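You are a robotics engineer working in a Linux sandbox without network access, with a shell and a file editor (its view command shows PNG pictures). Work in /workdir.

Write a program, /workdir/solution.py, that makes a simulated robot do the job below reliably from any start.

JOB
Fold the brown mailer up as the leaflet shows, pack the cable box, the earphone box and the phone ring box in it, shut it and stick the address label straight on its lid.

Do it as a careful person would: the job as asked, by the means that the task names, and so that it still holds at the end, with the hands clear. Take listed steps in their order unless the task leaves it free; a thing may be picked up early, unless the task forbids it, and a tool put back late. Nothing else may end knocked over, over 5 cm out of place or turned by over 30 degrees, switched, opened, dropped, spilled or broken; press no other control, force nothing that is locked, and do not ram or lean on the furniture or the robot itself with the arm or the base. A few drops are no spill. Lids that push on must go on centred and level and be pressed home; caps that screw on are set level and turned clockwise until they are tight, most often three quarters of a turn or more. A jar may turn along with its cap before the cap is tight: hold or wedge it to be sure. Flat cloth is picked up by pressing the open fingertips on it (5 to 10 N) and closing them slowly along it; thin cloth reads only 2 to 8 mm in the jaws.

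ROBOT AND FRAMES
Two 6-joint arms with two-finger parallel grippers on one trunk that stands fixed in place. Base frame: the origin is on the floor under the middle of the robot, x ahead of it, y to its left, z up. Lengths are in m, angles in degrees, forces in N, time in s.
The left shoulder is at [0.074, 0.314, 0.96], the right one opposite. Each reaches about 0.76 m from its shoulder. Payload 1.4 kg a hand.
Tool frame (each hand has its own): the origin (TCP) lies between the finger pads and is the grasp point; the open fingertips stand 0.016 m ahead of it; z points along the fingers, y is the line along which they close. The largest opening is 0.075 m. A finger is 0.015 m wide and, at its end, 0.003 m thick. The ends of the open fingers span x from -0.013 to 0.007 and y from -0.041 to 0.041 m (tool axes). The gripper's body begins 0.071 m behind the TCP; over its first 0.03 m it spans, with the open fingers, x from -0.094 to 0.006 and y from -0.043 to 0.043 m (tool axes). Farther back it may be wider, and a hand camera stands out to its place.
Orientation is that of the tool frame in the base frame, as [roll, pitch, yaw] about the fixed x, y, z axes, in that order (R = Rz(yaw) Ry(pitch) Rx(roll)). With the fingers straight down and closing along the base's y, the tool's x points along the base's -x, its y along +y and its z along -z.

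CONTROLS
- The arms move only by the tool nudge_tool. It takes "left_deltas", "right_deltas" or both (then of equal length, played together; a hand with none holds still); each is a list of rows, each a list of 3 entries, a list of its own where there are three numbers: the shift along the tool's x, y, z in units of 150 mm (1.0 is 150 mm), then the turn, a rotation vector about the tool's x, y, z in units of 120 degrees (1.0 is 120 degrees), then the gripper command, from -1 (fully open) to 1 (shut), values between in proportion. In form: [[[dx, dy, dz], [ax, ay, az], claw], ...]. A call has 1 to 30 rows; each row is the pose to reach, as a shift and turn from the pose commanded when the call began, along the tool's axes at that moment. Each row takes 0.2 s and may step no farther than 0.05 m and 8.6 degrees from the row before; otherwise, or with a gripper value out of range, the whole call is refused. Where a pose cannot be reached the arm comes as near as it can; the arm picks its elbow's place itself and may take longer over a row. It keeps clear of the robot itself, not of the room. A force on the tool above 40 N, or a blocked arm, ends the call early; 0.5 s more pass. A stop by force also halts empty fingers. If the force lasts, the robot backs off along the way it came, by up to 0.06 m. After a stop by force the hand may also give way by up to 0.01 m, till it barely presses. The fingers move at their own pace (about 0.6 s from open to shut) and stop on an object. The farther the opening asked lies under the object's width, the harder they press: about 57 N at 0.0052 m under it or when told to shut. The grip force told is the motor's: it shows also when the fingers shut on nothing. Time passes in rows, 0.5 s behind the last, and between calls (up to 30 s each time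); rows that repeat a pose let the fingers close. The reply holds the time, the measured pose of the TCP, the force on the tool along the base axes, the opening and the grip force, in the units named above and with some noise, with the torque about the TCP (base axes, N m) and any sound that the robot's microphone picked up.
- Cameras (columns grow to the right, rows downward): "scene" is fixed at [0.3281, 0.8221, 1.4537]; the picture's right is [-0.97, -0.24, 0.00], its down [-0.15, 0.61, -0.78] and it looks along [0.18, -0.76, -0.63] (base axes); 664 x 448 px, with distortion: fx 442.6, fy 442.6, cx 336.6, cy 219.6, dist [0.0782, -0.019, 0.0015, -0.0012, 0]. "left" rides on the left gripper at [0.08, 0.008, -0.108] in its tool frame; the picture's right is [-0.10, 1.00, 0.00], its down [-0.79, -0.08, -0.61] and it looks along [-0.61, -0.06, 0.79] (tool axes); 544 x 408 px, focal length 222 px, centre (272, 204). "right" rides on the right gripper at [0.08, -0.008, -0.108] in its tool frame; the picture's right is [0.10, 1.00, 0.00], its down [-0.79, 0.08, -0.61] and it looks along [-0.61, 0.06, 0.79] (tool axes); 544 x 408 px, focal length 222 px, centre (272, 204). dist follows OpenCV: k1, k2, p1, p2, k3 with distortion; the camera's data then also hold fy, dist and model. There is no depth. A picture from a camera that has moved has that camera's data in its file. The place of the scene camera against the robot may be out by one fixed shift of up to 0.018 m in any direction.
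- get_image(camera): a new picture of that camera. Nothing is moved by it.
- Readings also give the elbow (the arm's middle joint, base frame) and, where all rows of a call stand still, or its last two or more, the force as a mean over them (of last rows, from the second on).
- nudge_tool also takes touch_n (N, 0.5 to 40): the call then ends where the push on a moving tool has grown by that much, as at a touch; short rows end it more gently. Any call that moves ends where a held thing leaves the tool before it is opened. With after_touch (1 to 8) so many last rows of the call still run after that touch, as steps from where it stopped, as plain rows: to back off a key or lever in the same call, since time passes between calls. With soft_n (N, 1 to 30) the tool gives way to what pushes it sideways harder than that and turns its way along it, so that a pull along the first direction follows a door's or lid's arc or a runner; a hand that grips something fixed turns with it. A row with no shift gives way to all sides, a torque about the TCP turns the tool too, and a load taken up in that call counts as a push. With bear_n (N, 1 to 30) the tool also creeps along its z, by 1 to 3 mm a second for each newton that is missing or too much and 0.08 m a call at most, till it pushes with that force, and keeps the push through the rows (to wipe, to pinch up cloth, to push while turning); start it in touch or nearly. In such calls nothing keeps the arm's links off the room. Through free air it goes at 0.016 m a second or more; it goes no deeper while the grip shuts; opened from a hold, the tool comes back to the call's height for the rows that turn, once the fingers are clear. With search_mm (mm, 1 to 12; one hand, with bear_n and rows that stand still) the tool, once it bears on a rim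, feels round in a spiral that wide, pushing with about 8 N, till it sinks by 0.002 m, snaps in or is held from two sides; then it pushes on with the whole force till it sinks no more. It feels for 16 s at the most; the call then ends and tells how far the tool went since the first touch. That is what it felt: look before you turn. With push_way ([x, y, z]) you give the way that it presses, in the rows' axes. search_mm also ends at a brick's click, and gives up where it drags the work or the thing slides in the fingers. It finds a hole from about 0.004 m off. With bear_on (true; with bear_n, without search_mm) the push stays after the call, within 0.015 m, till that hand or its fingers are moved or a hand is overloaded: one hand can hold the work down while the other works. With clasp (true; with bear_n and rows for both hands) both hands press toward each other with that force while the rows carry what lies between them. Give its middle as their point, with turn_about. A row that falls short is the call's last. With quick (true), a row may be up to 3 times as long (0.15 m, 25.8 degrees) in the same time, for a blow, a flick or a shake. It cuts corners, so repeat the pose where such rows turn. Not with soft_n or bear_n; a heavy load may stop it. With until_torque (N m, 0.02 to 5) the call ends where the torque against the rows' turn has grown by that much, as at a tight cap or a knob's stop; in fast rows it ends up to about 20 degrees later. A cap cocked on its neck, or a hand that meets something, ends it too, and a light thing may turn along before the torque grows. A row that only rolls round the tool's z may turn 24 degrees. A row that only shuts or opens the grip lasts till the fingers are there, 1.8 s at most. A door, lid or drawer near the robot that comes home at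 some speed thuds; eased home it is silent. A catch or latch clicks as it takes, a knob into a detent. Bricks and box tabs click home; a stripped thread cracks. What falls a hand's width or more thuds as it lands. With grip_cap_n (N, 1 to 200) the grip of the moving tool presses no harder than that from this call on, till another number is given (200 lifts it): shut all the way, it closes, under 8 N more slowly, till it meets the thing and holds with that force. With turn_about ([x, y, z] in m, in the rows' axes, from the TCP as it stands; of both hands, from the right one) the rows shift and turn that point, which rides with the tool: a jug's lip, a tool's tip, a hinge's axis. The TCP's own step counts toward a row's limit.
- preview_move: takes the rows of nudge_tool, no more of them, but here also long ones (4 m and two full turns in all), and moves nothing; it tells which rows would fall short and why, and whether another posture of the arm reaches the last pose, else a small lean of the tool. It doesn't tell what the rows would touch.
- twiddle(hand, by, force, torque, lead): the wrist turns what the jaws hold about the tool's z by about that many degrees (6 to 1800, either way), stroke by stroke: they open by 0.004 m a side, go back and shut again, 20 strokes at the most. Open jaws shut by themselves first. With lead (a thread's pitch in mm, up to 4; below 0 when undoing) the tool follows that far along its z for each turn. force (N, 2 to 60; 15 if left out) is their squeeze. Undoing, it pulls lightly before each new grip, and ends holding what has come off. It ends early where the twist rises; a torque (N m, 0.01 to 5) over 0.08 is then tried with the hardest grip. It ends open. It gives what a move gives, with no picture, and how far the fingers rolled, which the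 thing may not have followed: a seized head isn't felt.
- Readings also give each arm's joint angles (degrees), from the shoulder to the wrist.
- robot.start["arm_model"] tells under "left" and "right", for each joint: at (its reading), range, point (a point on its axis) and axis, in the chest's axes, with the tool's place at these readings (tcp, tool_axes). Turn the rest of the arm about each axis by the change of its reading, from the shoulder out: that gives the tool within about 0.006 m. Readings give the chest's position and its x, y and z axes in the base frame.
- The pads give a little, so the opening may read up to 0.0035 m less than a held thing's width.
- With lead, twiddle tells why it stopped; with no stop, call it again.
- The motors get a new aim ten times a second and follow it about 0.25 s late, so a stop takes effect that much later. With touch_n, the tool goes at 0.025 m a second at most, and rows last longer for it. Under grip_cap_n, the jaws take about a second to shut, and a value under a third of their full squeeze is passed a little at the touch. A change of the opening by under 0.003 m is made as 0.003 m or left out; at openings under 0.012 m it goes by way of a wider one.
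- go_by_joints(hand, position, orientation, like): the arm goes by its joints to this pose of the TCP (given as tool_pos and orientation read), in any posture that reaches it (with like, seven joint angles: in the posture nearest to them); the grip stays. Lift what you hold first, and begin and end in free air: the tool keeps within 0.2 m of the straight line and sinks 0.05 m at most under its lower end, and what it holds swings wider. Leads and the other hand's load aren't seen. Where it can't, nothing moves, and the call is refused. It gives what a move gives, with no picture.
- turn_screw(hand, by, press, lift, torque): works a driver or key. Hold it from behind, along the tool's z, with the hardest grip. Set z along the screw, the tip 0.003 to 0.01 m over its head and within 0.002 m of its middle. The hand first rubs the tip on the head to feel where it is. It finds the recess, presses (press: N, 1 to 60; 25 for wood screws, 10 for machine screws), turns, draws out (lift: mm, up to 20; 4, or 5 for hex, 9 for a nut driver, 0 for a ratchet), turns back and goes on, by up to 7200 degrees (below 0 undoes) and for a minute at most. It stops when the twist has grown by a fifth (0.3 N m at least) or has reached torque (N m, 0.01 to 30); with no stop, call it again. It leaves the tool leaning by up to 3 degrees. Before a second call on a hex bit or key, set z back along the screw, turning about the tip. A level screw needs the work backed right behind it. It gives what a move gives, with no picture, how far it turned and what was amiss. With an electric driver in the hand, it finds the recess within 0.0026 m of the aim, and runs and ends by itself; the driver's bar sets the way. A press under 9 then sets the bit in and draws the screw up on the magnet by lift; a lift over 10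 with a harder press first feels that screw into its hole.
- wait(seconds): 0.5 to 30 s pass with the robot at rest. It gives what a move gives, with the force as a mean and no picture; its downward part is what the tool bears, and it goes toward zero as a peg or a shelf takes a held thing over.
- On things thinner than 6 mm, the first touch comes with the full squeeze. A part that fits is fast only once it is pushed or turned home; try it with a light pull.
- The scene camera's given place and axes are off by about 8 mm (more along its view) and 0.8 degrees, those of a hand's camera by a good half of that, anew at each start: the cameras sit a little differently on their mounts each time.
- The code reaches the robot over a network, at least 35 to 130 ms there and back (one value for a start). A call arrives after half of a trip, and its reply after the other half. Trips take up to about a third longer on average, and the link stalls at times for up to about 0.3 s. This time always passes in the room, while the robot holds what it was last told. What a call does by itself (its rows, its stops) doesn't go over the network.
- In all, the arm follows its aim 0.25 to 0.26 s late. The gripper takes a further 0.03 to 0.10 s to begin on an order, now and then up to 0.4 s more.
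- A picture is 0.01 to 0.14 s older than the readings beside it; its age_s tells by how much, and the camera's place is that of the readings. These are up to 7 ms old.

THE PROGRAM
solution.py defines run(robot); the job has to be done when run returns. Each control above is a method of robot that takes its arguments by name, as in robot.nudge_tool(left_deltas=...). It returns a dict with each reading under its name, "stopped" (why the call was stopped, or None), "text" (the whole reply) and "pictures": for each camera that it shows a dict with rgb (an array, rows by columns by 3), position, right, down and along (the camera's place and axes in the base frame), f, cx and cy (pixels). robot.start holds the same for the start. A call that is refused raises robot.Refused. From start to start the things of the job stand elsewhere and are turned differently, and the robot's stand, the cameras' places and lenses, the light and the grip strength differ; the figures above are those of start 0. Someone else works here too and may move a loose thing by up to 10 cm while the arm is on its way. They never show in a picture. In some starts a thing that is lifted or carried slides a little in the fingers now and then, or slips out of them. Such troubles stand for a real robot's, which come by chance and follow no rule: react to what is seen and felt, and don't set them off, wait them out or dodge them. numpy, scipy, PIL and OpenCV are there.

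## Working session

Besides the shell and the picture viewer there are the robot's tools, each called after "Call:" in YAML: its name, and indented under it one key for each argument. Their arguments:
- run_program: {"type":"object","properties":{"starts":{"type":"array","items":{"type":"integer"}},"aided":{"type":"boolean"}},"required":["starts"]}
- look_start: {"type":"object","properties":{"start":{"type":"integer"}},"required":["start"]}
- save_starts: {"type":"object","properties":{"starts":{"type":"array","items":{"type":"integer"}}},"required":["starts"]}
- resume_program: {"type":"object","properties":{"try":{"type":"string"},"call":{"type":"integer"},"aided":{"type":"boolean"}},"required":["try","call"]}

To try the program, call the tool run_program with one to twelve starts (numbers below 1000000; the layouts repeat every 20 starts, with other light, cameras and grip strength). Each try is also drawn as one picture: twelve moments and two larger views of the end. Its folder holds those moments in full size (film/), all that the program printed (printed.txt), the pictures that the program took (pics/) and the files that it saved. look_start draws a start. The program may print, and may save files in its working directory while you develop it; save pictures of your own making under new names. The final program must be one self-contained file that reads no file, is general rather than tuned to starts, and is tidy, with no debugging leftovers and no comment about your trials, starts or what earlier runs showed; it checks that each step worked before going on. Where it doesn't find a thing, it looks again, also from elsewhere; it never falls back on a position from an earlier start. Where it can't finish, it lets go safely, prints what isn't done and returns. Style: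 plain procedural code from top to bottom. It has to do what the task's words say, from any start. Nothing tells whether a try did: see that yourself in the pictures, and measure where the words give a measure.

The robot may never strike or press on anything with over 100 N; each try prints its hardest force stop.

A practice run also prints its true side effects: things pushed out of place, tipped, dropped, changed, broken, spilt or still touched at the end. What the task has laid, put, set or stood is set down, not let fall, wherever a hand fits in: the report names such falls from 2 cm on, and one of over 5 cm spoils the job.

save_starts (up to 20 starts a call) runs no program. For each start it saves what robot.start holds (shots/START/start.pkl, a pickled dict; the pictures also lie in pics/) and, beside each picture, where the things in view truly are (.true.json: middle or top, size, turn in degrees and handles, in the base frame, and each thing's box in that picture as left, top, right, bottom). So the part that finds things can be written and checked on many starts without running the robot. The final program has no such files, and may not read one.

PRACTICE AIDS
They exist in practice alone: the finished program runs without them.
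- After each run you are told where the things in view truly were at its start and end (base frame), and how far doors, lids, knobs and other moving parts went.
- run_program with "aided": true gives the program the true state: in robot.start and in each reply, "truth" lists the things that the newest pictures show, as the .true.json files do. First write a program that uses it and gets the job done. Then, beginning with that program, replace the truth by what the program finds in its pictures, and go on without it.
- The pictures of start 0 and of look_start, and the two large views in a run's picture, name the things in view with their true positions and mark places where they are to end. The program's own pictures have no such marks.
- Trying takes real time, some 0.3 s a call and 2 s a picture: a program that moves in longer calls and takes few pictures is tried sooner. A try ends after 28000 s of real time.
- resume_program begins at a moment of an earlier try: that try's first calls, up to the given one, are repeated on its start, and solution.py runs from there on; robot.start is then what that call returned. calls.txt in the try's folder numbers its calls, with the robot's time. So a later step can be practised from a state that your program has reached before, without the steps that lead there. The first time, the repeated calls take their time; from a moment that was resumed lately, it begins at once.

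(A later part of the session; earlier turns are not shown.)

```bash
cd /workdir/src; cat a_arm.py b_see.py
```

```text
"""Fold the brown mailer, pack three boxes in it, shut it and stick the address label on its lid.

Lengths are in mm, angles in degrees and forces in N. Hand poses are given in a work frame that stands on
the table under the thing in hand. For the mailer its X points right and its Y to the back wall.
"""
import itertools
import re
from types import SimpleNamespace
import cv2
import numpy as np
from scipy.ndimage import gaussian_filter1d, map_coordinates
from scipy.optimize import least_squares
from scipy.spatial.transform import Rotation
X,Y,Z=np.eye(3)
HANDS=('left','right')
SIDE={'left':-1,'right':1}
OTHER={'left':'right','right':'left'}
TABLE_TOP=750.
"# Everything that is known about the robot and the scene."
S=SimpleNamespace()
class Trouble(Exception):
    """A step did not work."""
"## Arms"
JOINT_AXES=np.array([Z,Y,Y,Y,-Z,X])
JOINT_POINTS=np.array([(60,0,919),(80,0,960),(80,0,1224),(325,0,1284),(399,0,1284),(434,0,1284.)])
JOINT_ZERO=np.array([0,0,90,0,90,0.])
JOINT_LOW=np.array([-148,-88,2,-88,2,-118.])
JOINT_HIGH=np.array([173,118,175,88,178,118.])
"# N mm per radian."
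JOINT_STIFFNESS=np.array([80,80,80,10,10,10.])*1000
DOWN=np.diag([-1.,1,-1])
"# Points of the hand: between the fingertips and between the pads."
TIP=np.array([0,0,16.])
PAD=np.array([0,0,4.])
def unit(v): return v/(np.linalg.norm(v,axis=-1,keepdims=True)+1e-12)
def rot(axis,degrees):
    """Rotation matrix for a turn about a unit axis."""
    x,y,z=axis; k=np.array([[0,-z,y],[z,0,-x],[-y,x,0.]]); t=np.radians(degrees)
    return np.eye(3)+np.sin(t)*k+(1-np.cos(t))*k@k
def arm(h,q):
    """Pose of the tool at joint angles q, with each joint's place, axis and link orientation."""
    s=SIDE[h]; R,t=np.eye(3),-300.*s*Y; places,axes,links=[],[],[]
    for i,(axis,point) in enumerate(zip(JOINT_AXES,JOINT_POINTS)):
        axis=axis*(s if i in(0,4,5) else 1); places.append(R@point+t); axes.append(R@axis)
        R=R@rot(axis,q[i]-JOINT_ZERO[i]); t=places[-1]-R@point; links.append(R)
    return R@[565.3,0,1240]+t,R@np.array([Z,Y,-X]),np.array(places),np.array(axes),links
def joints(h,p,R):
    """Joint angles, elbow up, for a pose of the tool, or None where it is too far."""
    s=SIDE[h]; z=R[:,2]; wrist=p-44*R[:,0]-166.3*z-[60,-300*s,960]
    turn=np.arctan2(wrist[1],wrist[0]); out=np.array([np.cos(turn),np.sin(turn),0]); across=np.array([-out[1],out[0],0])
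    link=unit(z-across*(z@across)); wrist=wrist-74*link; r,height=wrist@out-20,wrist[2]
    upper,fore,far=264,np.hypot(245,60),np.hypot(r,height)
    if far>=upper+fore: return None
    q2=np.pi/2-np.arctan2(height,r)-np.arccos(np.clip((upper**2+far**2-fore**2)/(2*upper*far),-1,1))
    slope=np.arctan2(60,245)-np.arctan2(height-upper*np.cos(q2),r-upper*np.sin(q2))
    q4=(np.arctan2(-link[2],link@out)-slope+np.pi)%(2*np.pi)-np.pi
    x=np.cross(across,link); q6=s*np.arctan2(R[:,0]@np.cross(z,x),R[:,0]@x)
    return np.degrees([s*turn,q2,slope-q2+np.pi/2,q4,np.pi/2-s*np.arcsin(np.clip(z@across,-1,1)),q6])
def slack(h,p,R):
    """How far the joints are from their limits at this pose, and the elbow from being straight."""
    q=joints(h,p,R)
    return -99 if q is None else min(*(q-JOINT_LOW),*(JOINT_HIGH-q),(q[2]-13.8)**2/150)
def read_pose(h,reading): return 1000*np.array(reading[h+'_tool_pos']),Rotation.from_euler('xyz',reading[h+'_orientation'],degrees=True).as_matrix()
"## Shapes"
"# Blocks round the right arm as (link, x from, x to, y from, y to, z from, z to); the first three follow the opening."
ARM_BLOCKS=np.array([(0,-15,8,-42,42,-10,16),(0,-50,8,-52,52,-40,-10),(0,-92,8,-62,62,-72,-48),(0,-96,8,-44,44,-103,-70),(0,-74,-14,-28,28,-190,-100),(0,62,100,-28,12,-140,-88),(0,0,70,-16,6,-125,-105),(1,-28,45,-26,26,-26,26),(2,-25,103,-28,28,-25,88),(3,0,280,-38,40,25,95),(4,-40,40,-42,42,0,300)],float)
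"# A finger's sections as (z, x of its sloping side, thickness); its straight side is at x = 6.5."
FINGER_SECTIONS=np.array([(-70,-80,24),(-53,-62,22),(-43,-53,18.5),(-33,-44,14.5),(-24,-36,10.5),(-15.5,-29,7),(-8,-23,5.2),(-1,-16.8,4.3),(5,-11.4,3.6),(10,-6.9,3.3),(13,-1.5,3.2),(16,1,3.2)])
def finger_points():
    """Points spread over the finger on the side of +y, with the jaws shut."""
    points=[]
    for z in np.arange(16,-70,-2.5):
        x0,thick=[np.interp(z,FINGER_SECTIONS[:,0],c) for c in FINGER_SECTIONS.T[1:]]
        for x in np.linspace(x0,6.5,int((6.5-x0)/4)+2): points+=[(x,0,z),(x,thick*(.35+.65*(x-x0)/(6.5-x0)),z)]
    return np.array(points)
FINGER=finger_points()
def arm_blocks(h,p,R,width):
    """Centres, axes and half sizes of the blocks round an arm."""
    p,R,places,_,links=arm(h,joints(h,p,R)); mirror=np.diag([1,SIDE[h],1]); link=ARM_BLOCKS[:,0].astype(int)
    spans=ARM_BLOCKS[:,1:].reshape(-1,3,2).copy(); spans[:3,1]-=np.array([-1,1])*(75-width)/2
    axes=(np.array([R,*links[4:0:-1]])@mirror)[link]
    return np.einsum('kij,kj->ki',axes,spans.mean(2))+np.array([p,*places[4:0:-1]])[link],axes,np.diff(spans)[...,0]/2
def blocks(*spans,origin=(0,0,0),R=np.eye(3)):
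    """Blocks from their spans along the axes of a frame."""
    spans=np.array(spans,float).reshape(-1,3,2)
    return spans.mean(2)@R.T+origin,np.tile(R,(len(spans),1,1)),np.diff(spans)[...,0]/2
def some(shape,part): return tuple(x[part] for x in shape)
def joined(*shapes): return tuple(np.concatenate(x) for x in zip(*shapes))
def gap(a,b):
    """Least distance between two sets of blocks, by separating axes."""
    A,B=np.broadcast_arrays(a[1].transpose(0,2,1)[:,None],b[1].transpose(0,2,1)[None])
    axes=np.concatenate([A,B,np.cross(A[:,:,:,None],B[:,:,None]).reshape(*A.shape[:2],9,3)],2)
    length=np.linalg.norm(axes,axis=-1,keepdims=True); axes=np.where(length>1e-3,axes/(length+1e-9),axes[:,:,:1])
    apart=abs(axes@(a[0][:,None]-b[0])[...,None])[...,0]
    return (apart-(abs(axes@a[1][:,None])*a[2][:,None,None]).sum(-1)-(abs(axes@b[1][None])*b[2][None,:,None]).sum(-1)).max(2).min()
TRUNK=blocks((-100,156,-500,500,740,850),(0,135,-365,-235,740,1000),(0,135,235,365,740,1000))
TABLE=blocks((150,1000,-900,900,700,TABLE_TOP))
def mailer_panels():
    """Each panel of the flat mailer: its parent, a point on its hinge, the way it folds up, and its outline."""
    def mirrored(*half): return [*half,*[(-x,y) for x,y in half[::-1]]]
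    panels={'base':(None,None,None,mirrored((88.3,-51.5),(88.3,51.5))),'front':('base',(0,-51.5),-X,mirrored((85,-51.5),(85,-109.5))),'back':('base',(0,51.5),X,mirrored((85,51.5),(85,109.3))),'lid':('back',(0,109.3),X,mirrored((77,109.3),(77,209))),'flap':('lid',(0,209),X,mirrored((73.3,209),(72,243),(66,256),(52,261.5)))}
    ear=[(85,108),(105.6,106),(131.3,91.8),(132.5,60.5),(128,54.5),(85,54.5)]
    wing=[(76.8,203),(126,186.6),(126.5,154.5),(112,135),(99,120.5),(86,113),(76.8,111.5)]
    for h,s in SIDE.items():
        for name,parent,hinge,outline in (('back ear','back',85,ear),('front ear','front',85,[(x,-y) for x,y in ear]),('outer','base',88.3,[(88.3,-53.2),(146.4,-53.2),(146.4,53.2),(88.3,53.2)]),('top',h+' outer',146.4,[(146.4,-49),(153.1,-49),(153.1,49),(146.4,49)]),('inner',h+' top',153.1,[(153.1,-49),(208.6,-46.6),(208.6,46.6),(153.1,49)]),('wing','lid',76.8,wing)):
            panels[h+' '+name]=(parent,(hinge*s,0),-s*Y,[(x*s,y) for x,y in outline])
    return panels
PANELS=mailer_panels()
HINGES=list(PANELS)[1:]
def panel_frames(fold):
    """Place of each panel at the given hinge angles; the base may also rock backward, roll to a side or be up."""
    rock,roll=rot(-X,fold.get('rock',0)),rot(Y,fold.get('roll',0))
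    back,side=np.array([0,51.5,1.5]),np.array([88.3*np.sign(fold.get('roll',0)),0,1.5])
    frames={'base':(roll@rock,roll@(back-rock@back-side)+side+fold.get('up',0)*Z)}
    for name in HINGES:
        parent,point,axis,_=PANELS[name]; turn,point=rot(axis,fold.get(name,0)),np.array([*point,1.5]); R,t=frames[parent]
        frames[name]=(R@turn,R@(point-turn@point)+t)
    return frames
def sides_of(outline):
    """Outward normals and offsets of a convex outline's sides."""
    corners=np.array(outline,float); normals=unit((np.roll(corners,-1,0)-corners)[:,::-1]*[1,-1])
    normals*=np.sign(((corners-corners.mean(0))*normals).sum(1))[:,None]
    return normals,(corners*normals).sum(1)
def outside(points,name):
    """How far points, in a panel's own frame, lie outside its outline."""
    normals,offsets=sides_of(PANELS[name][3])
    return (points[...,:2]@normals.T-offsets).max(-1)
def panel_points(name):
    corners=np.array(PANELS[name][3])
    grid=np.stack(np.meshgrid(*[np.linspace(a,b,int((b-a)/14)+2) for a,b in zip(corners.min(0),corners.max(0))]),-1).reshape(-1,2)
    points=np.vstack([grid[outside(grid,name)<.1],corners,(corners+np.roll(corners,1,0))/2])
    return np.c_[points,np.full(len(points),1.5)]
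PANEL_POINTS={name:panel_points(name) for name in PANELS}
def sheet(fold):
    """Points spread over the whole mailer."""
    return np.vstack([PANEL_POINTS[name]@R.T+t for name,(R,t) in panel_frames(fold).items()])
def point_gap(points,shape):
    """Least distance, along their axes, from blocks to points."""
    return (abs((points-shape[0][:,None])@shape[1])-shape[2][:,None]).max(2).min()
"## Cameras"
"# The outer and inner outline of an open finger as its own hand's camera sees it."
FINGER_OUTER=np.array([(6.4,39.6,11.2),(6.5,40.4,6.3),(6.5,41.5,.2),(6.6,42.6,-7),(6.8,44.4,-15.5),(6.9,48,-24),(7,51.9,-33.7),(7.1,55.9,-43.4),(7.2,59.6,-53.1)])
FINGER_INNER=np.array([(3.7,37.3,14.8),(-1.5,36.6,13),(-6.9,36.6,9.9),(-11.4,36.8,5.1),(-16.8,36.8,-1),(-23,37.1,-8.2),(-29.2,37.5,-15.5),(-36.2,37.9,-24),(-43.9,38.4,-32.5)])
def project(picture,pose,points):
    """Pixels at which a camera at this pose sees the points."""
    local=(points-pose[0])@pose[1]; x,y=np.moveaxis(local[...,:2]/np.maximum(local[...,2:],1),-1,0)
    if 'dist' in picture:
        k1,k2,p1,p2,k3=picture['dist']; r=np.minimum(x*x+y*y,2); grow=1+k1*r+k2*r**2+k3*r**3
        x,y=x*grow+2*p1*x*y+p2*(r+2*x*x),y*grow+p1*(r+2*y*y)+2*p2*x*y
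    return np.stack([picture['f']*x+picture['cx']-.5,picture.get('fy',picture['f'])*y+picture['cy']-.5],-1)
def given_pose(picture):
    u,_,v=np.linalg.svd(np.array([picture['right'],picture['down'],picture['along']]).T)
    return 1000*np.array(picture['position']),u@v
def shifted(pose,by): return pose[0]+by[:3],Rotation.from_rotvec(by[3:],degrees=True).as_matrix()@pose[1]
def sample(image,pixels):
    """The image's values at the pixels, and 0 outside it."""
    return map_coordinates(image,[pixels[...,1],pixels[...,0]],order=1)
def peak_offset(before,peak,after): return np.clip(.5*(before-after)/(before-2*peak+after-1e-9),-1,1)
def find_mount(h,picture):
    """Pose of a hand's camera in its tool frame, from the outlines of the open fingers."""
    s=SIDE[h]; right=unit(np.array([.0974*s,.9952,0])); along=np.array([-.6093,.0596*s,.7908]); along=unit(along-right*(along@right))
    drawn=np.array([79.8,-8*s,-107.8]),np.array([right,np.cross(along,right),along]).T
    image=cv2.GaussianBlur(picture['rgb'][...,0]**.7,(0,0),.7); steps=np.linspace(0,8,25)
    points=np.array([np.array([np.interp(steps,range(9),c) for c in outline.T]).T*[1,k,1]-.46*Y for k in(1,-1) for outline in(FINGER_OUTER,FINGER_INNER)])
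    def pixels(by): return project(picture,shifted(drawn,by),points)
    normals=unit(np.gradient(pixels(np.zeros(6)),axis=1))[...,::-1]*[1,-1]*np.array([1,-1,-1,1])[:,None,None]
    def contrast(by): at=pixels(by); return np.clip(sample(image,at+1.5*normals)-sample(image,at-1.5*normals),-5,5).sum()
    by=max((np.r_[drawn[1]@shift,0,0,0] for shift in itertools.product(range(-10,11),range(-10,11),(-9,-4.5,0,4.5,9))),key=contrast)
    for reach in(3,2,2):
        at,t=pixels(by),np.arange(-reach,reach+.01,.25)
        slope=gaussian_filter1d(sample(image,at[:,:,None]+t[:,None]*normals[:,:,None]),2,axis=2,order=1)
        k=slope[...,1:-1].argmax(2)[...,None]+1; near=[np.take_along_axis(slope,k+i,2)[...,0] for i in(-1,0,1)]
        edges=at+normals*(t[k[...,0]]+.25*peak_offset(*near))[...,None]; weight=np.clip(near[1]/.6,0,1)/.3
        def misfit(x): return np.r_[(((pixels(x)-edges)*normals).sum(2)*weight).ravel(),x[:3]/4,x[3:]/.17]
        by=least_squares(misfit,by,loss='soft_l1').x
    return shifted(drawn,by)
def make_view(camera,picture,reading):
    """A picture with its log brightness, its two log colour ratios and the joint angles that go with it."""
    rgb=picture['rgb'].astype(np.float32); log=np.log(cv2.GaussianBlur(rgb,(0,0),.9)+3)
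    return SimpleNamespace(camera=camera,picture=picture,light=np.log(rgb.mean(2)+6),red=log[...,0]-log[...,1],yellow=log[...,1]-log[...,2],q={h:joints(h,*read_pose(h,reading)) for h in HANDS},width={h:1000*reading[h+'_gripper_width'] for h in HANDS})
def camera_pose(view,errors=None):
    """Where the view's camera truly is."""
    error=(errors or S.errors)[view.camera]
    if view.camera=='scene': return shifted(given_pose(view.picture),error)
    p,R=arm(view.camera,view.q[view.camera]+error)[:2]; mount=S.mounts[view.camera]
    return p+R@mount[0],R@mount[1]
"## Fitting shapes to pictures"
def solid(outlines,height,piece=14):
    """Flat convex bodies: their faces as planes, and their edges cut into short pieces."""
    planes,pieces,owners=[],[],[]
    for k,outline in enumerate(outlines):
        normals,offsets=sides_of(outline); faces=[(0,0,1,height),(0,0,-1,0),*np.c_[normals,0*offsets,offsets]]
        planes.append(faces+[faces[0]]*(10-len(faces))); corners=np.array(outline,float)
        edges=[(np.r_[a,z],np.r_[b,z]) for a,b in zip(corners,np.roll(corners,1,0)) for z in(0,height)]
        if height>8: edges+=[(np.r_[a,0],np.r_[a,height]) for a in corners]
        for a,b in edges:
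            cuts=np.linspace(a,b,int(np.linalg.norm(b-a)/piece+1.5)); pieces+=zip(cuts,cuts[1:]); owners+=[k]*(len(cuts)-1)
    return SimpleNamespace(planes=np.array(planes,float),pieces=np.array(pieces),owners=np.array(owners))
def moved_planes(planes,R,t):
    normals=planes[...,:3]@R.transpose(0,2,1)
    return np.concatenate([normals,planes[...,3:]+normals@t[...,None]],2)
def block_planes(shape,pad):
    centres,axes,halves=shape
    return moved_planes(np.concatenate([np.tile(np.r_[np.eye(3),-np.eye(3)],(len(halves),1,1)),np.tile(halves+pad,2)[...,None]],2),axes,centres)
def arm_planes(view):
    """The faces of the robot's parts, which hide what lies behind them."""
    out=[block_planes(TRUNK,0)]
    for h in HANDS:
        p,R=arm(h,view.q[h]+S.errors[h])[:2]; w=view.width[h]/2; own=h==view.camera; pad=1.5 if own else 6
        fingers=np.array([[(1,0,0,6.5+pad),(0,0,1,16+pad),(0,-k,0,pad-w),(0,k,.25,w+7+pad),(-.75,0,.66,12.5+pad),(0,0,-1,72)] for k in(1,-1)])
        out+=[block_planes(some(arm_blocks(h,p,R,75),[3] if own else slice(3,None)),pad),moved_planes(fingers,np.array([R,R]),np.array([p,p]))]
    return np.concatenate(out)
def first_hit(eye,points,planes,shrink=0):
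    """Where the rays from the eye through the points first meet a body, in parts of the way to each point."""
    flat=planes.reshape(-1,4).astype(np.float32); rate=(points-eye).astype(np.float32)@flat[:,:3].T+np.float32(1e-9)
    t=((flat[:,3]-shrink-flat[:,:3]@eye).astype(np.float32)/rate).reshape(len(points),*planes.shape[:2]); leaving=(rate>0).reshape(t.shape)
    enter,leave=np.where(leaving,0,t).max(2),np.where(leaving,t,np.inf).min(2)
    return np.where(enter<leave,enter,np.inf).min(1)
def edge_clues(view,pose,planes,ends,mask,reach,inner):
    """For each piece of edge in view: its number, its normal in the picture, and likely edges along that normal."""
    eye,middle=pose[0],ends.mean(1); pixels=project(view.picture,pose,ends); centre=pixels.mean(1); depth=(middle-eye)@pose[1][:,2]
    along=pixels[:,1]-pixels[:,0]; normal=unit(along)[:,::-1]*[1,-1]; size=np.array(mask.shape[::-1])
    seen=np.flatnonzero((depth>40)&(centre>3).all(1)&(centre<size-4).all(1)&(np.linalg.norm(along,axis=1)>1.5))
    seen=seen[first_hit(eye,middle[seen],planes,.3)>1-1/depth[seen]]
    pixel=normal[seen]@pose[1][:,:2].T*(depth[seen]/view.picture['f'])[:,None]; arms=arm_planes(view)
    def covered(bodies,offsets,limit): return np.array([first_hit(eye,middle[seen]+k*pixel,bodies)<limit for k in offsets])
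    left2,left,right,right2=covered(planes,(-2.5,-.3,.3,2.5),9)
    outline=(left&left2&~right&~right2)|(right&right2&~left&~left2)
    keep=(outline|(inner&left&right&left2&right2))&~covered(arms,(-2,2),np.where(outline,1.3,1)).any(0)
    seen,outline=seen[keep],outline[keep]; normal=normal[seen]*np.where(left[keep],1,-1)[:,None]
    t=np.arange(-reach-4,reach+4.1,.5); line=centre[seen,None,None]+t[:,None,None]*normal[:,None,None]+np.linspace(-.4,.4,5)[:,None]*along[seen,None,None]
    inside,light=sample(mask,line).mean(2),sample(view.light,line).mean(2)
    step=-gaussian_filter1d(inside,2.6,order=1)*3.6*np.clip(np.roll(inside,5,1)+.5,0,1)*np.clip(.5-np.roll(inside,-5,1),0,1)
    shade=np.hypot(gaussian_filter1d(light,1.8,order=1)*25,np.maximum(gaussian_filter1d(light,4)-gaussian_filter1d(light,1.5),0)*25)
    shade=.5*np.tanh(shade)*np.clip(np.minimum(np.roll(inside,6,1),np.roll(inside,-6,1))+.3,0,1)
    strength=np.where(outline[:,None],step,shade); before,peak,after=strength[:,7:-9],strength[:,8:-8],strength[:,9:-7]
    order=np.argsort(np.where((peak>before)&(peak>=after),-peak,0),1)[:,:5]
    offsets=np.take_along_axis(t[8:-8]+.5*peak_offset(before,peak,after),order,1)
    weights=np.take_along_axis(np.where((peak>before)&(peak>=after),np.clip(peak,0,1)**2,0),order,1)
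    known=abs(inside[:,abs(t)<5]).mean(1)>.5
    return SimpleNamespace(seen=seen,normal=normal,offsets=offsets,weights=weights,outline=outline&known,noise=np.hypot(.8,view.picture['f']/depth[seen]),centre=centre[seen])
def fit(views,masks,shape,place,start,covariance,reaches,inner=False):
    """Adjust a shape's parameters, and any camera errors behind them, until its edges lie on those of the pictures.

    place(x) gives the bodies' frames and the views' camera poses. The result also counts the pieces of outline
    that were found and missed, and weighs the evidence of all edges.
    """
    x,prior=start.copy(),np.linalg.inv(covariance); free=np.flatnonzero(np.diag(covariance)>1e-5)
    def edges(R,t): return shape.pieces@R[shape.owners].transpose(0,2,1)+t[shape.owners,None]
    for reach in reaches:
        R,t,poses=place(x); ends,planes=edges(R,t),moved_planes(shape.planes,R,t)
        clues=[edge_clues(view,pose,planes,ends,mask,reach,inner and reach<12) for view,pose,mask in zip(views,poses,masks)]
        def across(x):
            R,t,poses=place(x); middles=edges(R,t).mean(1)
            return np.concatenate([(project(view.picture,pose,middles[c.seen])*c.normal).sum(1) for view,pose,c in zip(views,poses,clues)])
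        here=across(x); slopes=np.zeros((len(here),len(x)))
        for k in free: slopes[:,k]=(across(x+.05*np.eye(len(x))[k])-here)/.05
        offsets,weights,outline,noise=[np.concatenate([getattr(c,name) for c in clues]) for name in('offsets','weights','outline','noise')]
        spread=np.minimum(((slopes@covariance)*slopes).sum(1),(reach/2)**2); change=np.zeros(len(x))
        for cooling in .55**np.arange(9):
            variance=noise**2+cooling*spread; likely=weights*np.exp(-.5*(offsets-(slopes@change)[:,None])**2/variance[:,None])
            share=likely/(likely.sum(1,keepdims=True)+.03); trust=.5/variance
            information=slopes.T@(slopes*(trust*share.sum(1))[:,None])+prior
            change=np.linalg.solve(information,slopes.T@(trust*(share*offsets).sum(1))+prior@(start-x))
        x=x+change
    found=share.sum(1)>.5
    dbg(setattr(S,'clues',(clues,found,slopes@change)))
    evidence=(np.log((likely.sum(1)+.03)/.1)*np.where(outline,1,.5)).sum()-(x-start)@prior@(x-start)
    evidence+=.15*sum(covered_area(view,pose,planes,mask) for view,pose,mask in zip(views,poses,masks))
    return SimpleNamespace(x=x,covariance=np.linalg.inv(information),found=(outline&found).sum(),missed=(outline&~found).sum(),evidence=evidence)
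CAMERAS=('left','right','scene')
"# How far each camera error may stray between two looks; the joints have some play."
PLAY=np.diag(np.r_[[.25]*12,[.3]*3,[.02]*3]**2)
def fit_thing(views,mask_of,shape,frames,start,doubt,reaches=(14,8,5),inner=False):
    """Fit a thing's parameters together with the cameras' errors; frames(parameters) places its bodies."""
    n=len(start); covariance=np.zeros((n+18,n+18)); covariance[:n,:n]=np.diag(np.square(doubt)); covariance[n:,n:]=S.doubt+PLAY
    def errors(x): return dict(zip(CAMERAS,x[n:].reshape(3,6)))
    def place(x): return *frames(x[:n]),[camera_pose(view,errors(x)) for view in views]
    result=fit(views,[mask_of(view) for view in views],shape,place,np.r_[start,S.usual],covariance,reaches,inner)
    result.errors,result.doubt,result.x=errors(result.x),result.covariance[n:,n:],result.x[:n]
    result.good=result.found>=6 and result.missed<.3*result.found
    return result
def adopt(result):
    """Work with the camera errors of this fit from now on, and let them correct the usual ones."""
    S.errors=result.errors; gain=S.doubt@np.linalg.inv(S.doubt+PLAY)
    S.usual=S.usual+gain@(np.concatenate([S.errors[c] for c in CAMERAS])-S.usual)
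    S.doubt=S.doubt-gain@(S.doubt+PLAY-result.doubt)@gain.T+.03*PLAY
def coarse_rays(view,pose):
    """Points on the rays through every eighth pixel, row by row."""
    picture=view.picture; v,u=np.mgrid[4:view.light.shape[0]:8,4:view.light.shape[1]:8]
    return pose[0]+np.c_[(u.ravel()-picture['cx'])/picture['f'],(v.ravel()-picture['cy'])/picture['f'],np.ones(u.size)]@pose[1].T
def covered_area(view,pose,planes,mask):
    """How much of the mask the bodies explain; what they cover outside it counts against them."""
    rays=coarse_rays(view,pose); hit=first_hit(pose[0],rays,planes); covered=np.isfinite(hit)
    return mask[4::8,4::8].ravel()[covered]@np.isinf(first_hit(pose[0],rays[covered],arm_planes(view)))
def unhidden(view,mask):
    """The mask, with 0 wherever an arm is in the way."""
    pose=camera_pose(view); free=np.isinf(first_hit(pose[0],coarse_rays(view,pose),arm_planes(view))).reshape(mask[4::8,4::8].shape)
    return np.pad(mask*cv2.resize(free*1.,mask.shape[::-1]),1)
def search(views,parts,xs,ys,yaws):
    """The pose (x, y, yaw) on the table at which a pattern of (mask, points, weight) parts is seen best."""
    places=np.array([(x,y,TABLE_TOP) for x in xs for y in ys]); scores=np.zeros((len(yaws),len(places)))
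    for view in views:
        pose=camera_pose(view); shown=first_hit(pose[0],places,block_planes(S.obstacles.get('leaflet',TRUNK),0))>1
        for mask_of,points,weight in parts:
            mask=unhidden(view,cv2.GaussianBlur(mask_of(view),(0,0),1.5))
            for k,yaw in enumerate(yaws):
                pixels=project(view.picture,pose,places[:,None]+points@rot(Z,yaw).T)+1.5
                u,v=np.moveaxis(np.clip(pixels,0,np.array(mask.shape[::-1])-1).astype(int),-1,0); scores[k]+=weight*mask[v,u].mean(1)*shown
    k,i=np.unravel_index(scores.argmax(),scores.shape)
    return np.r_[places[i,:2],yaws[k]]
def around(middle,span,step): return middle+np.arange(-span,span+.1,step)
def patch(length,width,height,n=4):
    """Points over a level rectangle."""
    return np.array([(x*length,y*width,height) for x in np.linspace(-.42,.42,n) for y in np.linspace(-.42,.42,n)])
def border(length,width,height,n=5):
    """Points along the sides of a level rectangle."""
    return np.array([(x*length,y*width,height) for t in np.linspace(-.4,.4,n) for k in(-.5,.5) for x,y in((t,k),(k,t))])
def block_shape(length,width,height): return solid([[(x*length/2,y*width/2) for x,y in((-1,-1),(1,-1),(1,1),(-1,1))]],height,10)
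def standing(x):
    """The frame of a thing at x, y, yaw and height."""
    return rot(Z,x[2])[None],np.array([[x[0],x[1],TABLE_TOP+x[3]]])
"## Colours"
def table_grid(view,height=0,step=5):
    """Points spread over the table's front part, and their pixels."""
    x,y=np.meshgrid(np.arange(120,800,step),np.arange(-650,700,step),indexing='ij'); points=np.stack([x,y,0*x+TABLE_TOP+height],-1)
    return points,project(view.picture,camera_pose(view),points)
def learn_wood(view):
    """Note the table's colour in this camera; all other colours are told from it."""
    pixels=table_grid(view)[1]; red,yellow,light=[sample(image,pixels).ravel() for image in(view.red,view.yellow,view.light)]
    wood=(light>3.9)&(yellow-red>.15); counts,edges=np.histogram(red[wood],np.arange(-.2,.4,.01))
    wood&=abs(red-edges[gaussian_filter1d(counts*1.,1.5).argmax()]-.005)<.03
    S.wood[view.camera]=np.median(red[wood]),np.median(yellow[wood])
def tint(view): return view.red-S.wood[view.camera][0],view.yellow-S.wood[view.camera][1],cv2.GaussianBlur(view.light,(0,0),.8)
def all_of(*tests): return np.clip(np.minimum.reduce(tests),-1,1)
def card_mask(view):
    """1 where the picture shows card, -1 where it shows something else, and 0 where it is too dark to tell."""
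    red,_,light=tint(view)
    return all_of((red-.0425)/.034,(.36-red)/.04)*np.clip((light-3.3)/.4,0,1)
def blue_mask(view):
    red,yellow,_=tint(view)
    return all_of((-.76-red-yellow)/.12)
def orange_mask(view):
    red,yellow,_=tint(view)
    return all_of((red-.22)/.08,(yellow-.6*red+.3)/.1)
def white_mask(view):
    red,yellow,light=tint(view)
    return all_of((-.17-yellow)/.05,np.maximum(np.minimum((red+yellow+.425)/.035,(light-3.95)/.15),(light-4.75)/.15),(red+yellow+.6)/.05)
def label_mask(view):
    _,yellow,light=tint(view)
    return all_of((-.15-yellow)/.06,(cv2.morphologyEx(light,cv2.MORPH_CLOSE,np.ones((3,3)))-4.45)/.2)
def slate_mask(view):
    """The dark, bluish grey of the tray and the feeder."""
    red,yellow,light=tint(view)
    return all_of((-.38-red-yellow)/.06,(4.6-light)/.2)
def paper_mask(view):
    red,yellow,light=tint(view)
    return all_of((red+yellow+.35)/.03,np.maximum((-.1-yellow)/.05,(red-.04)/.03),(light-4.2)/.2)
```

```bash
cd /workdir/src; cat c_move.py d_look.py e_hold.py
```

```text
"## Moving"
def call(name,**arguments):
    try: reply=getattr(S.robot,name)(**arguments)
    except S.robot.Refused as error: raise Trouble('%s was refused: %s'%(name,error))
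    if 'left_tool_pos' in reply: S.reading=reply
    S.clicked=S.clicked or 'click' in str(reply.get('heard'))
    dbg(note(name,reply))
    return reply
def rest(seconds): call('wait',seconds=seconds)
def require(condition,complaint):
    if not condition: raise Trouble(complaint)
def work_at(x,y,yaw): S.place=np.array([x,y,yaw],float)
def work_frame(): return np.r_[S.place[:2],TABLE_TOP],rot(Z,S.place[2])
def hand(heading=0,pitch=0,lean=0):
    """Orientation of a hand that points down and closes along X, then pitched to point back, leant and turned."""
    return rot(Z,90+heading)@rot(X,lean)@rot(Y,-pitch)@DOWN
def fingertip(side,width): return TIP+side*width/2*Y
def levers(h,p,R,tip):
    """Joint angles at a pose in the work frame, and how the point tip shifts and turns with each joint."""
    origin,frame=work_frame(); point=origin+frame@p; q=joints(h,point-frame@R@tip,frame@R)
    if q is None: raise Trouble('the %s hand cannot reach its place'%h)
    places,axes=arm(h,q)[2:4]
    return q,np.cross(axes,point-places)@frame,axes@frame
def aim(h,p,R,width=None,tip=TIP,force=(0,0,0),moment=(0,0,0)):
    """The command that brings the hand's point tip to p and makes its soft joints push with a force and a moment (N mm)."""
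    q,shifts,turns=levers(h,np.array(p,float),R,tip); give=np.degrees((shifts@force+turns@moment)/JOINT_STIFFNESS)
    return SimpleNamespace(command=arm(h,q-S.errors[h]+give)[:2],pose=arm(h,q)[:2],width=width)
def compliance(h,p,R,tip):
    shifts=levers(h,p,R,tip)[1]
    return shifts.T/JOINT_STIFFNESS@shifts
def true_pose(h): return arm(h,joints(h,*read_pose(h,S.reading))+S.errors[h])[:2]
def where(h,tip=TIP):
    """Place of a point of the hand, and the hand's orientation, in the work frame."""
    (p,R),(origin,frame)=true_pose(h),work_frame()
    return (p+R@tip-origin)@frame,frame.T@R
def opening(h): return 1000*S.reading[h+'_gripper_width']
def stand_still(h):
    """Take the hand's measured pose as its command, as the robot does after a stop."""
    pose=read_pose(h,S.reading); S.aims[h]=SimpleNamespace(command=pose,pose=pose,width=S.aims[h].width if h in S.aims else opening(h))
def between(a,b,t):
    turn=Rotation.from_matrix(a[1].T@b[1]).as_rotvec()
    return a[0]+t*(b[0]-a[0]),a[1]@Rotation.from_rotvec(t*turn).as_matrix()
def angle_between(A,B): return np.degrees(np.arccos(np.clip((np.trace(A.T@B)-1)/2,-1,1)))
def rows_along(last,aims,step):
    """Aims in steps short enough for one row each."""
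    rows=[]
    for goal in aims:
        (p0,R0),(p1,R1)=last.command,goal.command; n=int(max(np.linalg.norm(p1-p0)/step,angle_between(R0,R1)/7.5))+1
        width=last.width if goal.width is None else goal.width
        rows+=[SimpleNamespace(command=between(last.command,goal.command,k/n),pose=between(last.pose,goal.pose,k/n),width=width) for k in range(1,n+1)]
        last=rows[-1]
    return rows
def room(h,goal,width,others=(),folds=()):
    """Margins (mm) of an aim: to the joint limits, the trunk, the table, the things on it, other blocks and the mailer."""
    margins=[3*min(slack(h,*goal.command),slack(h,*goal.pose))]
    if margins[0]<0: return margins
    commanded,true=arm_blocks(h,*goal.command,width),arm_blocks(h,*goal.pose,width); body=some(true,slice(2,None)); origin,frame=work_frame()
    margins+=[gap(some(commanded,slice(9)),TRUNK)-9,2*gap(body,TABLE),gap(true,joined(*S.obstacles.values()))]
    return margins+[gap(commanded,other) for other in others]+[2*point_gap(sheet(S.fold|fold)@frame.T+origin,body) for fold in folds]
def best(options,margins):
    """The option whose least margin is the largest."""
    def score(option):
        try: found=margins(option)
        except Trouble: return -999
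        return min(found)+.02*np.minimum(found,40).sum()
    return max(options,key=score)
def delta(start,row):
    (p0,R0),(p,R)=start.command,row.command
    return [((p-p0)@R0/150).tolist(),(Rotation.from_matrix(R0.T@R).as_rotvec(degrees=True)/120).tolist(),float(np.clip(1-row.width/37.5,-1,1))]
def checked_deltas(rows,n):
    """The first n rows as the robot takes them; where an arm would touch the trunk, they are edged away from it."""
    for _ in range(4):
        deltas={h+'_deltas':[delta(S.aims[h],row) for row in rows[h][:n]] for h in rows}
        preview=call('preview_move',**deltas)['text']; short=re.search(r'(left|right) hand would fall short: row (\d+)',preview)
        if 'fall short' not in preview: return deltas
        require(short and 'body' in preview,preview); h,first=short[1],int(short[2])-1
        dbg(print('   edged',preview[:110]))
        rows[h][first:]=[SimpleNamespace(command=(row.command[0]+5*X,row.command[1]),pose=row.pose,width=row.width) for row in rows[h][first:]]
    raise Trouble(preview)
def move(paths,step=30,**options):
    """Take one or both hands through their aims."""
    rows={h:rows_along(S.aims[h],aims,step) for h,aims in paths.items()}; restarts=0
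    dbg(audit(rows,step))
    while any(rows.values()):
        n=min(30,max(map(len,rows.values())))
        for h in rows:
            rows[h]+=[(rows[h] or[S.aims[h]])[-1]]*(n-len(rows[h]))
            n=next((k for k in range(1,n) if angle_between(S.aims[h].command[1],rows[h][k].command[1])>115),n)
        reply=call('nudge_tool',**checked_deltas(rows,n),**options); stopped=reply['stopped']
        for h in rows: S.aims[h]=rows[h][n-1]
        if stopped or 'out of reach' in reply['text']:
            idle={h:[S.aims[h]] for h in HANDS if h not in rows}
            for h in HANDS: stand_still(h)
            restarts+=1; require('left the tool' in str(stopped) and restarts<6,'a move was stopped: %s'%stopped); move(idle)
            done=re.search(r'row (\d+)',stopped); n=min(n,int(done.group(1))) if done else n
            rows={h:rows_along(S.aims[h],rows[h][n-1:],step+1) for h in rows}
        else: rows={h:rows[h][n:] for h in rows}
def go(h,*aims,**options): move({h:aims},**options)
def settle(h,p,R,width=None,tip=TIP):
    """Bring the hand to a place in spite of its joints' friction; returns what had to be added to the aim."""
    trim=np.zeros(3)
    for last in(False,False,True):
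        go(h,aim(h,p+trim,R,width,tip),step=12); miss=p-where(h,tip)[0]
        if last or np.linalg.norm(miss)<2: return trim
        trim=trim+.8*miss
def in_base(h,p,R,width=None):
    origin,frame=work_frame()
    return aim(h,(p-origin)@frame,frame.T@R,width)
def park(*hands,width=None): move({h:[in_base(h,(270,-330*SIDE[h],984),rot(Z,30*SIDE[h])@DOWN,width)] for h in hands},step=45)
"## Looking"
MAILER=solid([panel[3] for panel in PANELS.values()],3)
FOLDS=['rock','roll','up']+HINGES
def pictures(*cameras):
    views=[make_view(camera,call('get_image',camera=camera)['pictures'][camera],S.reading) for camera in cameras]
    dbg(keep(views))
    return views
def mailer_points(): origin,frame=work_frame(); return sheet(S.fold)@frame.T+origin
def mailer_frames(x):
    turn=rot(Z,x[2]); R,t=map(np.array,zip(*panel_frames(dict(zip(FOLDS,x[3:]))).values()))
    return turn@R,t@turn.T+[*x[:2],TABLE_TOP]
def fit_mailer(views,place,fold,moved=(),shift=6,reaches=(14,8,5)):
    """Fit the mailer from a guess; the hinges that were just moved are the least sure."""
    doubt=[shift,shift,shift/2]+[9 if name in moved else 2.5 if name in HINGES else .6 for name in FOLDS]
    return fit_thing(views,card_mask,MAILER,mailer_frames,np.r_[place,[fold.get(name,0) for name in FOLDS]],doubt,reaches,True)
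def search_mailer(views,fold,xs,ys,yaws):
    points=sheet(fold)
    return search(views,[(card_mask,points[::len(points)//110],1)],xs,ys,yaws)
def look(expected={},*others,lost=False):
    """Measure the mailer's place and folds, which are expected to be as given, or else as in one of the others.

    Where that does not fit, or a step was broken off, the hinges that were worked on are tried at all angles.
    """
    views=pictures(*CAMERAS); folds=[S.fold|expected|other for other in({},*others)]; S.stirred|=set(expected)
    def likeliest(guesses,*loose):
        results=[fit_mailer(views,place,fold,S.stirred if lost else expected,*loose) for place,fold in guesses]
        return max(results,key=lambda result:result.evidence+4*(result is results[0]))
    def varied(result,name,angles):
        place,fold=result.x[:3],dict(zip(FOLDS,result.x[3:]))
        return likeliest([(place,fold)]+[(place,fold|{name:angle}) for angle in angles])
    result=likeliest([(S.place,fold) for fold in folds])
    if lost or not result.good:
        x,y,yaw=S.place; guesses=[(search_mailer(views,fold,around(x,120,12),around(y,120,12),around(yaw,42,7)),fold) for fold in folds]
        result=likeliest([(S.place,folds[0])]+guesses,12,(24,14,8,5))
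        for name in FOLDS:
            if name in S.stirred and(lost or not result.good): result=varied(result,name,range(0,121,15))
        for name in('back','lid','front'):
            if not result.good: result=varied(result,name,result.x[3+FOLDS.index(name)]+np.array([-24,-12,12,24]))
    dbg(judge(result,views))
    require(result.good,'the mailer was not seen clearly')
    adopt(result); work_at(*result.x[:3]); S.fold=dict(zip(FOLDS,result.x[3:]))|{'roll':0,'up':0}|S.locked
    S.stirred=set()
    if S.fold['rock']<8: S.fold['rock']=0
    for h in S.grips: note_grip(h,S.grips[h][0])
def locate(name,h,finder):
    """Look for a thing from one place after another."""
    for x,y,turn in((270,330,30),(300,360,-10),(330,220,-30),(350,440,30),(330,120,0)):
        go(h,in_base(h,(x,-y*SIDE[h],984),rot(Z,turn*SIDE[h])@DOWN),step=45); result=finder(pictures(h,'scene'))
        dbg(judge_thing(name,result))
        if result.good: return result
    raise Trouble('the %s was not found'%name)
def find_blank(views): return fit_mailer(views,search_mailer(views,{},range(200,520,12),range(-170,180,12),around(-90,60,6)),{},(),12,(24,14,8,5))
def find_block(views,mask_of,size,foot,xs,ys,yaws,*known):
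    """Search a part of the table for a block of one colour, and measure its x, y, yaw and height above the table."""
    length,width,height=size; top=foot+height
    guess=search(views,[(mask_of,patch(length,width,top),1),(mask_of,border(length+26,width+26,top),-.7)],xs,ys,yaws)
    guesses=[np.r_[guess+[0,0,turn],foot] for turn in(0,90) if turn==0 or np.ptp(yaws)>90]+list(known)
    return max((fit_thing(views,mask_of,block_shape(*size),standing,guess,[8,8,10,1.5],(22,14,10,6,4)) for guess in guesses),key=lambda result:result.evidence)
def held_block(h,views,mask_of,size,middle,axes):
    """Measure how a block sits in a hand now, from its middle and its axes in the tool frame as it was taken."""
    p,R=true_pose(h); poses=[camera_pose(view) for view in views]
    def moved(x): return middle+[x[0],0,x[1]],rot(Y,x[2])@axes
    def place(x):
        centre,turn=moved(x); turn=R@turn
        return turn[None],(p+R@centre-turn[:,2]*size[2]/2)[None],poses
    result=fit(views,[mask_of(view) for view in views],block_shape(*size),place,np.zeros(3),np.diag([4.,3,5])**2,(24,14,8) if views[0].camera==h else(8,5,4))
    dbg(judge_held('',result))
    return moved(result.x*(result.found>=6))
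def find_label(views): return find_block(views,label_mask,LABEL,74,range(280,620,9),range(-560,-180,9),around(-90,30,15))
def find_tray(views):
    guess=search(views,[(slate_mask,border(230,130,8),1),(slate_mask,border(285,185,8),-1)],range(220,660,14),range(130,560,14),range(0,180,10))
    return fit_thing(views,slate_mask,block_shape(250,150,14),standing,np.r_[guess,0],[12,12,8,.5],(18,10,6))
def leaning(x):
    """The frame of the leaflet at x, y and yaw."""
    return (rot(Z,x[2])@rot(X,60))[None],np.array([[x[0],x[1],TABLE_TOP]])
def find_leaflet(views):
    inside,beyond=[(border(420+grow,297+grow,0,8)+148*Y)@rot(X,60).T for grow in(-30,40)]
    guess=search(views,[(paper_mask,inside,1),(paper_mask,beyond,-1)],range(480,820,14),range(-260,260,14),around(-90,18,6))
    result=fit_thing(views,paper_mask,solid([[(-210,0),(210,0),(210,297),(-210,297)]],2,20),leaning,guess,[15,15,5],(18,10,6))
    result.good=result.found>max(25,1.5*result.missed)
    return result
"## Touching and holding the mailer"
def frames_at(fold): return panel_frames(S.fold|fold)
def on(name,x,y,z=1.5,fold={}):
    """A point of a panel, given as it lies in the flat mailer."""
    R,t=frames_at(fold)[name]
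    return R@(x,y,z)+t
def touch(h,name,spot,fold,R,push,width=0,tip=TIP,away=0,drag=0,face=1):
    """The aim that lays a finger against a panel's outside (or inside, face -1) at the given folds, and pushes."""
    S.stirred|=set(fold); axes,origin=frames_at(fold)[name]; out=-face*axes[:,2]; p=axes@(*spot,0)+origin+np.arange(50)[:,None]*out
    fingers=np.vstack([(FINGER+width/2*Y)*[1,k,1] for k in(-1,1) if k*tip[1]>=0]); local=(p[:,None]+(fingers-tip)@R.T-origin)@axes
    free=np.argmin(((face*(local[...,2]-1.5)>-1.5)&(outside(local,name)<0)).any(1))
    return aim(h,p[free]+away*out,R,width,tip,drag-push*out)
def pin(h,spots,push,pull,path,folds,twist=0,high=90,headings=(0,45,90)):
    """Press the card to the table at a spot (x, y, opening) that is clear of the other hand's path and of the folds to come."""
    s=SIDE[h]; others=[arm_blocks(OTHER[h],*goal.command,0) for goal in path if slack(OTHER[h],*goal.command)>-20]; force=(*pull,-push)
    options=[(np.array([x,y,3.]),hand(heading*s,pitch),width) for x,y,width in spots for heading in headings for pitch in(5,10,15,25,35)]
    p,R,width=best(options,lambda o:room(h,aim(h,o[0],o[1],force=force),o[2],others,folds)+[o[2]-47])
    go(h,aim(h,p+high*Z-50*R[:,2]*[1,1,0],R,width),aim(h,p+12*Z,R),step=40); go(h,aim(h,p,R,force=-3*Z),step=4)
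    go(h,aim(h,where(h)[0],R,force=force,moment=twist*Z),step=12)
def unpin(h):
    p,R=where(h); go(h,aim(h,p+3*Z,R),aim(h,p+80*Z-50*R[:,2]*[1,1,0],R),step=25)
def note_grip(h,name):
    """Remember how the hand sits on the panel that it holds."""
    (p,R),(axes,origin)=where(h,PAD),frames_at({})[name]; S.grips[h]=name,(p-origin)@axes,axes.T@R
def holding(h,fold={},force=(0,0,0),moment=(0,0,0)):
    """The aim that keeps the hand's hold on its panel at the given folds."""
    S.stirred|=set(fold)-{'up','roll'}; name,p,R=S.grips[h]; axes,origin=frames_at(fold)[name]
    return aim(h,axes@p+origin,axes@R,None,PAD,force,moment)
def wall_grip(h,width,back=0,fold={}):
    """The aim at which a hand takes the front wall near its own end."""
    s=SIDE[h]; z=rot(Z,38*s)@Y; x=-s*np.cross(Z,z); R=frames_at(fold)['front'][0]@np.array([x,np.cross(z,x),z]).T
    return aim(h,on('front',50*s,-96,1.5,fold)-back*R[:,2],R,width,PAD)
def take_wall(h):
    """Pinch the front wall; where it leans far out, the closing fingers draw it up."""
    if h in S.grips: return
    lean=max(69-S.fold['front']-S.fold['rock'],0); width=min(50+lean,75)
    go(h,wall_grip(h,width,70,{'front':S.fold['front']+lean}),step=25); look(); S.fold['front']+=lean
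    go(h,wall_grip(h,width,55),wall_grip(h,width),step=25); go(h,*[wall_grip(h,0)]*3)
    require(1.2<opening(h)<5,'the front wall is not between the fingers')
    axes,origin=frames_at({})['front']; p,R=wall_grip(h,0).pose; base,frame=work_frame()
    S.grips[h]='front',((p+R@PAD-base)@frame-origin)@axes,(frame@axes).T@R
def free_wall(h):
    if h in S.grips:
        del S.grips[h]; p,R=where(h); go(h,*[aim(h,p,R,40)]*2,aim(h,p-75*R[:,2],R),step=20)
        if not S.grips and not S.locked: S.fold['front']=55; S.stirred.add('front')
```

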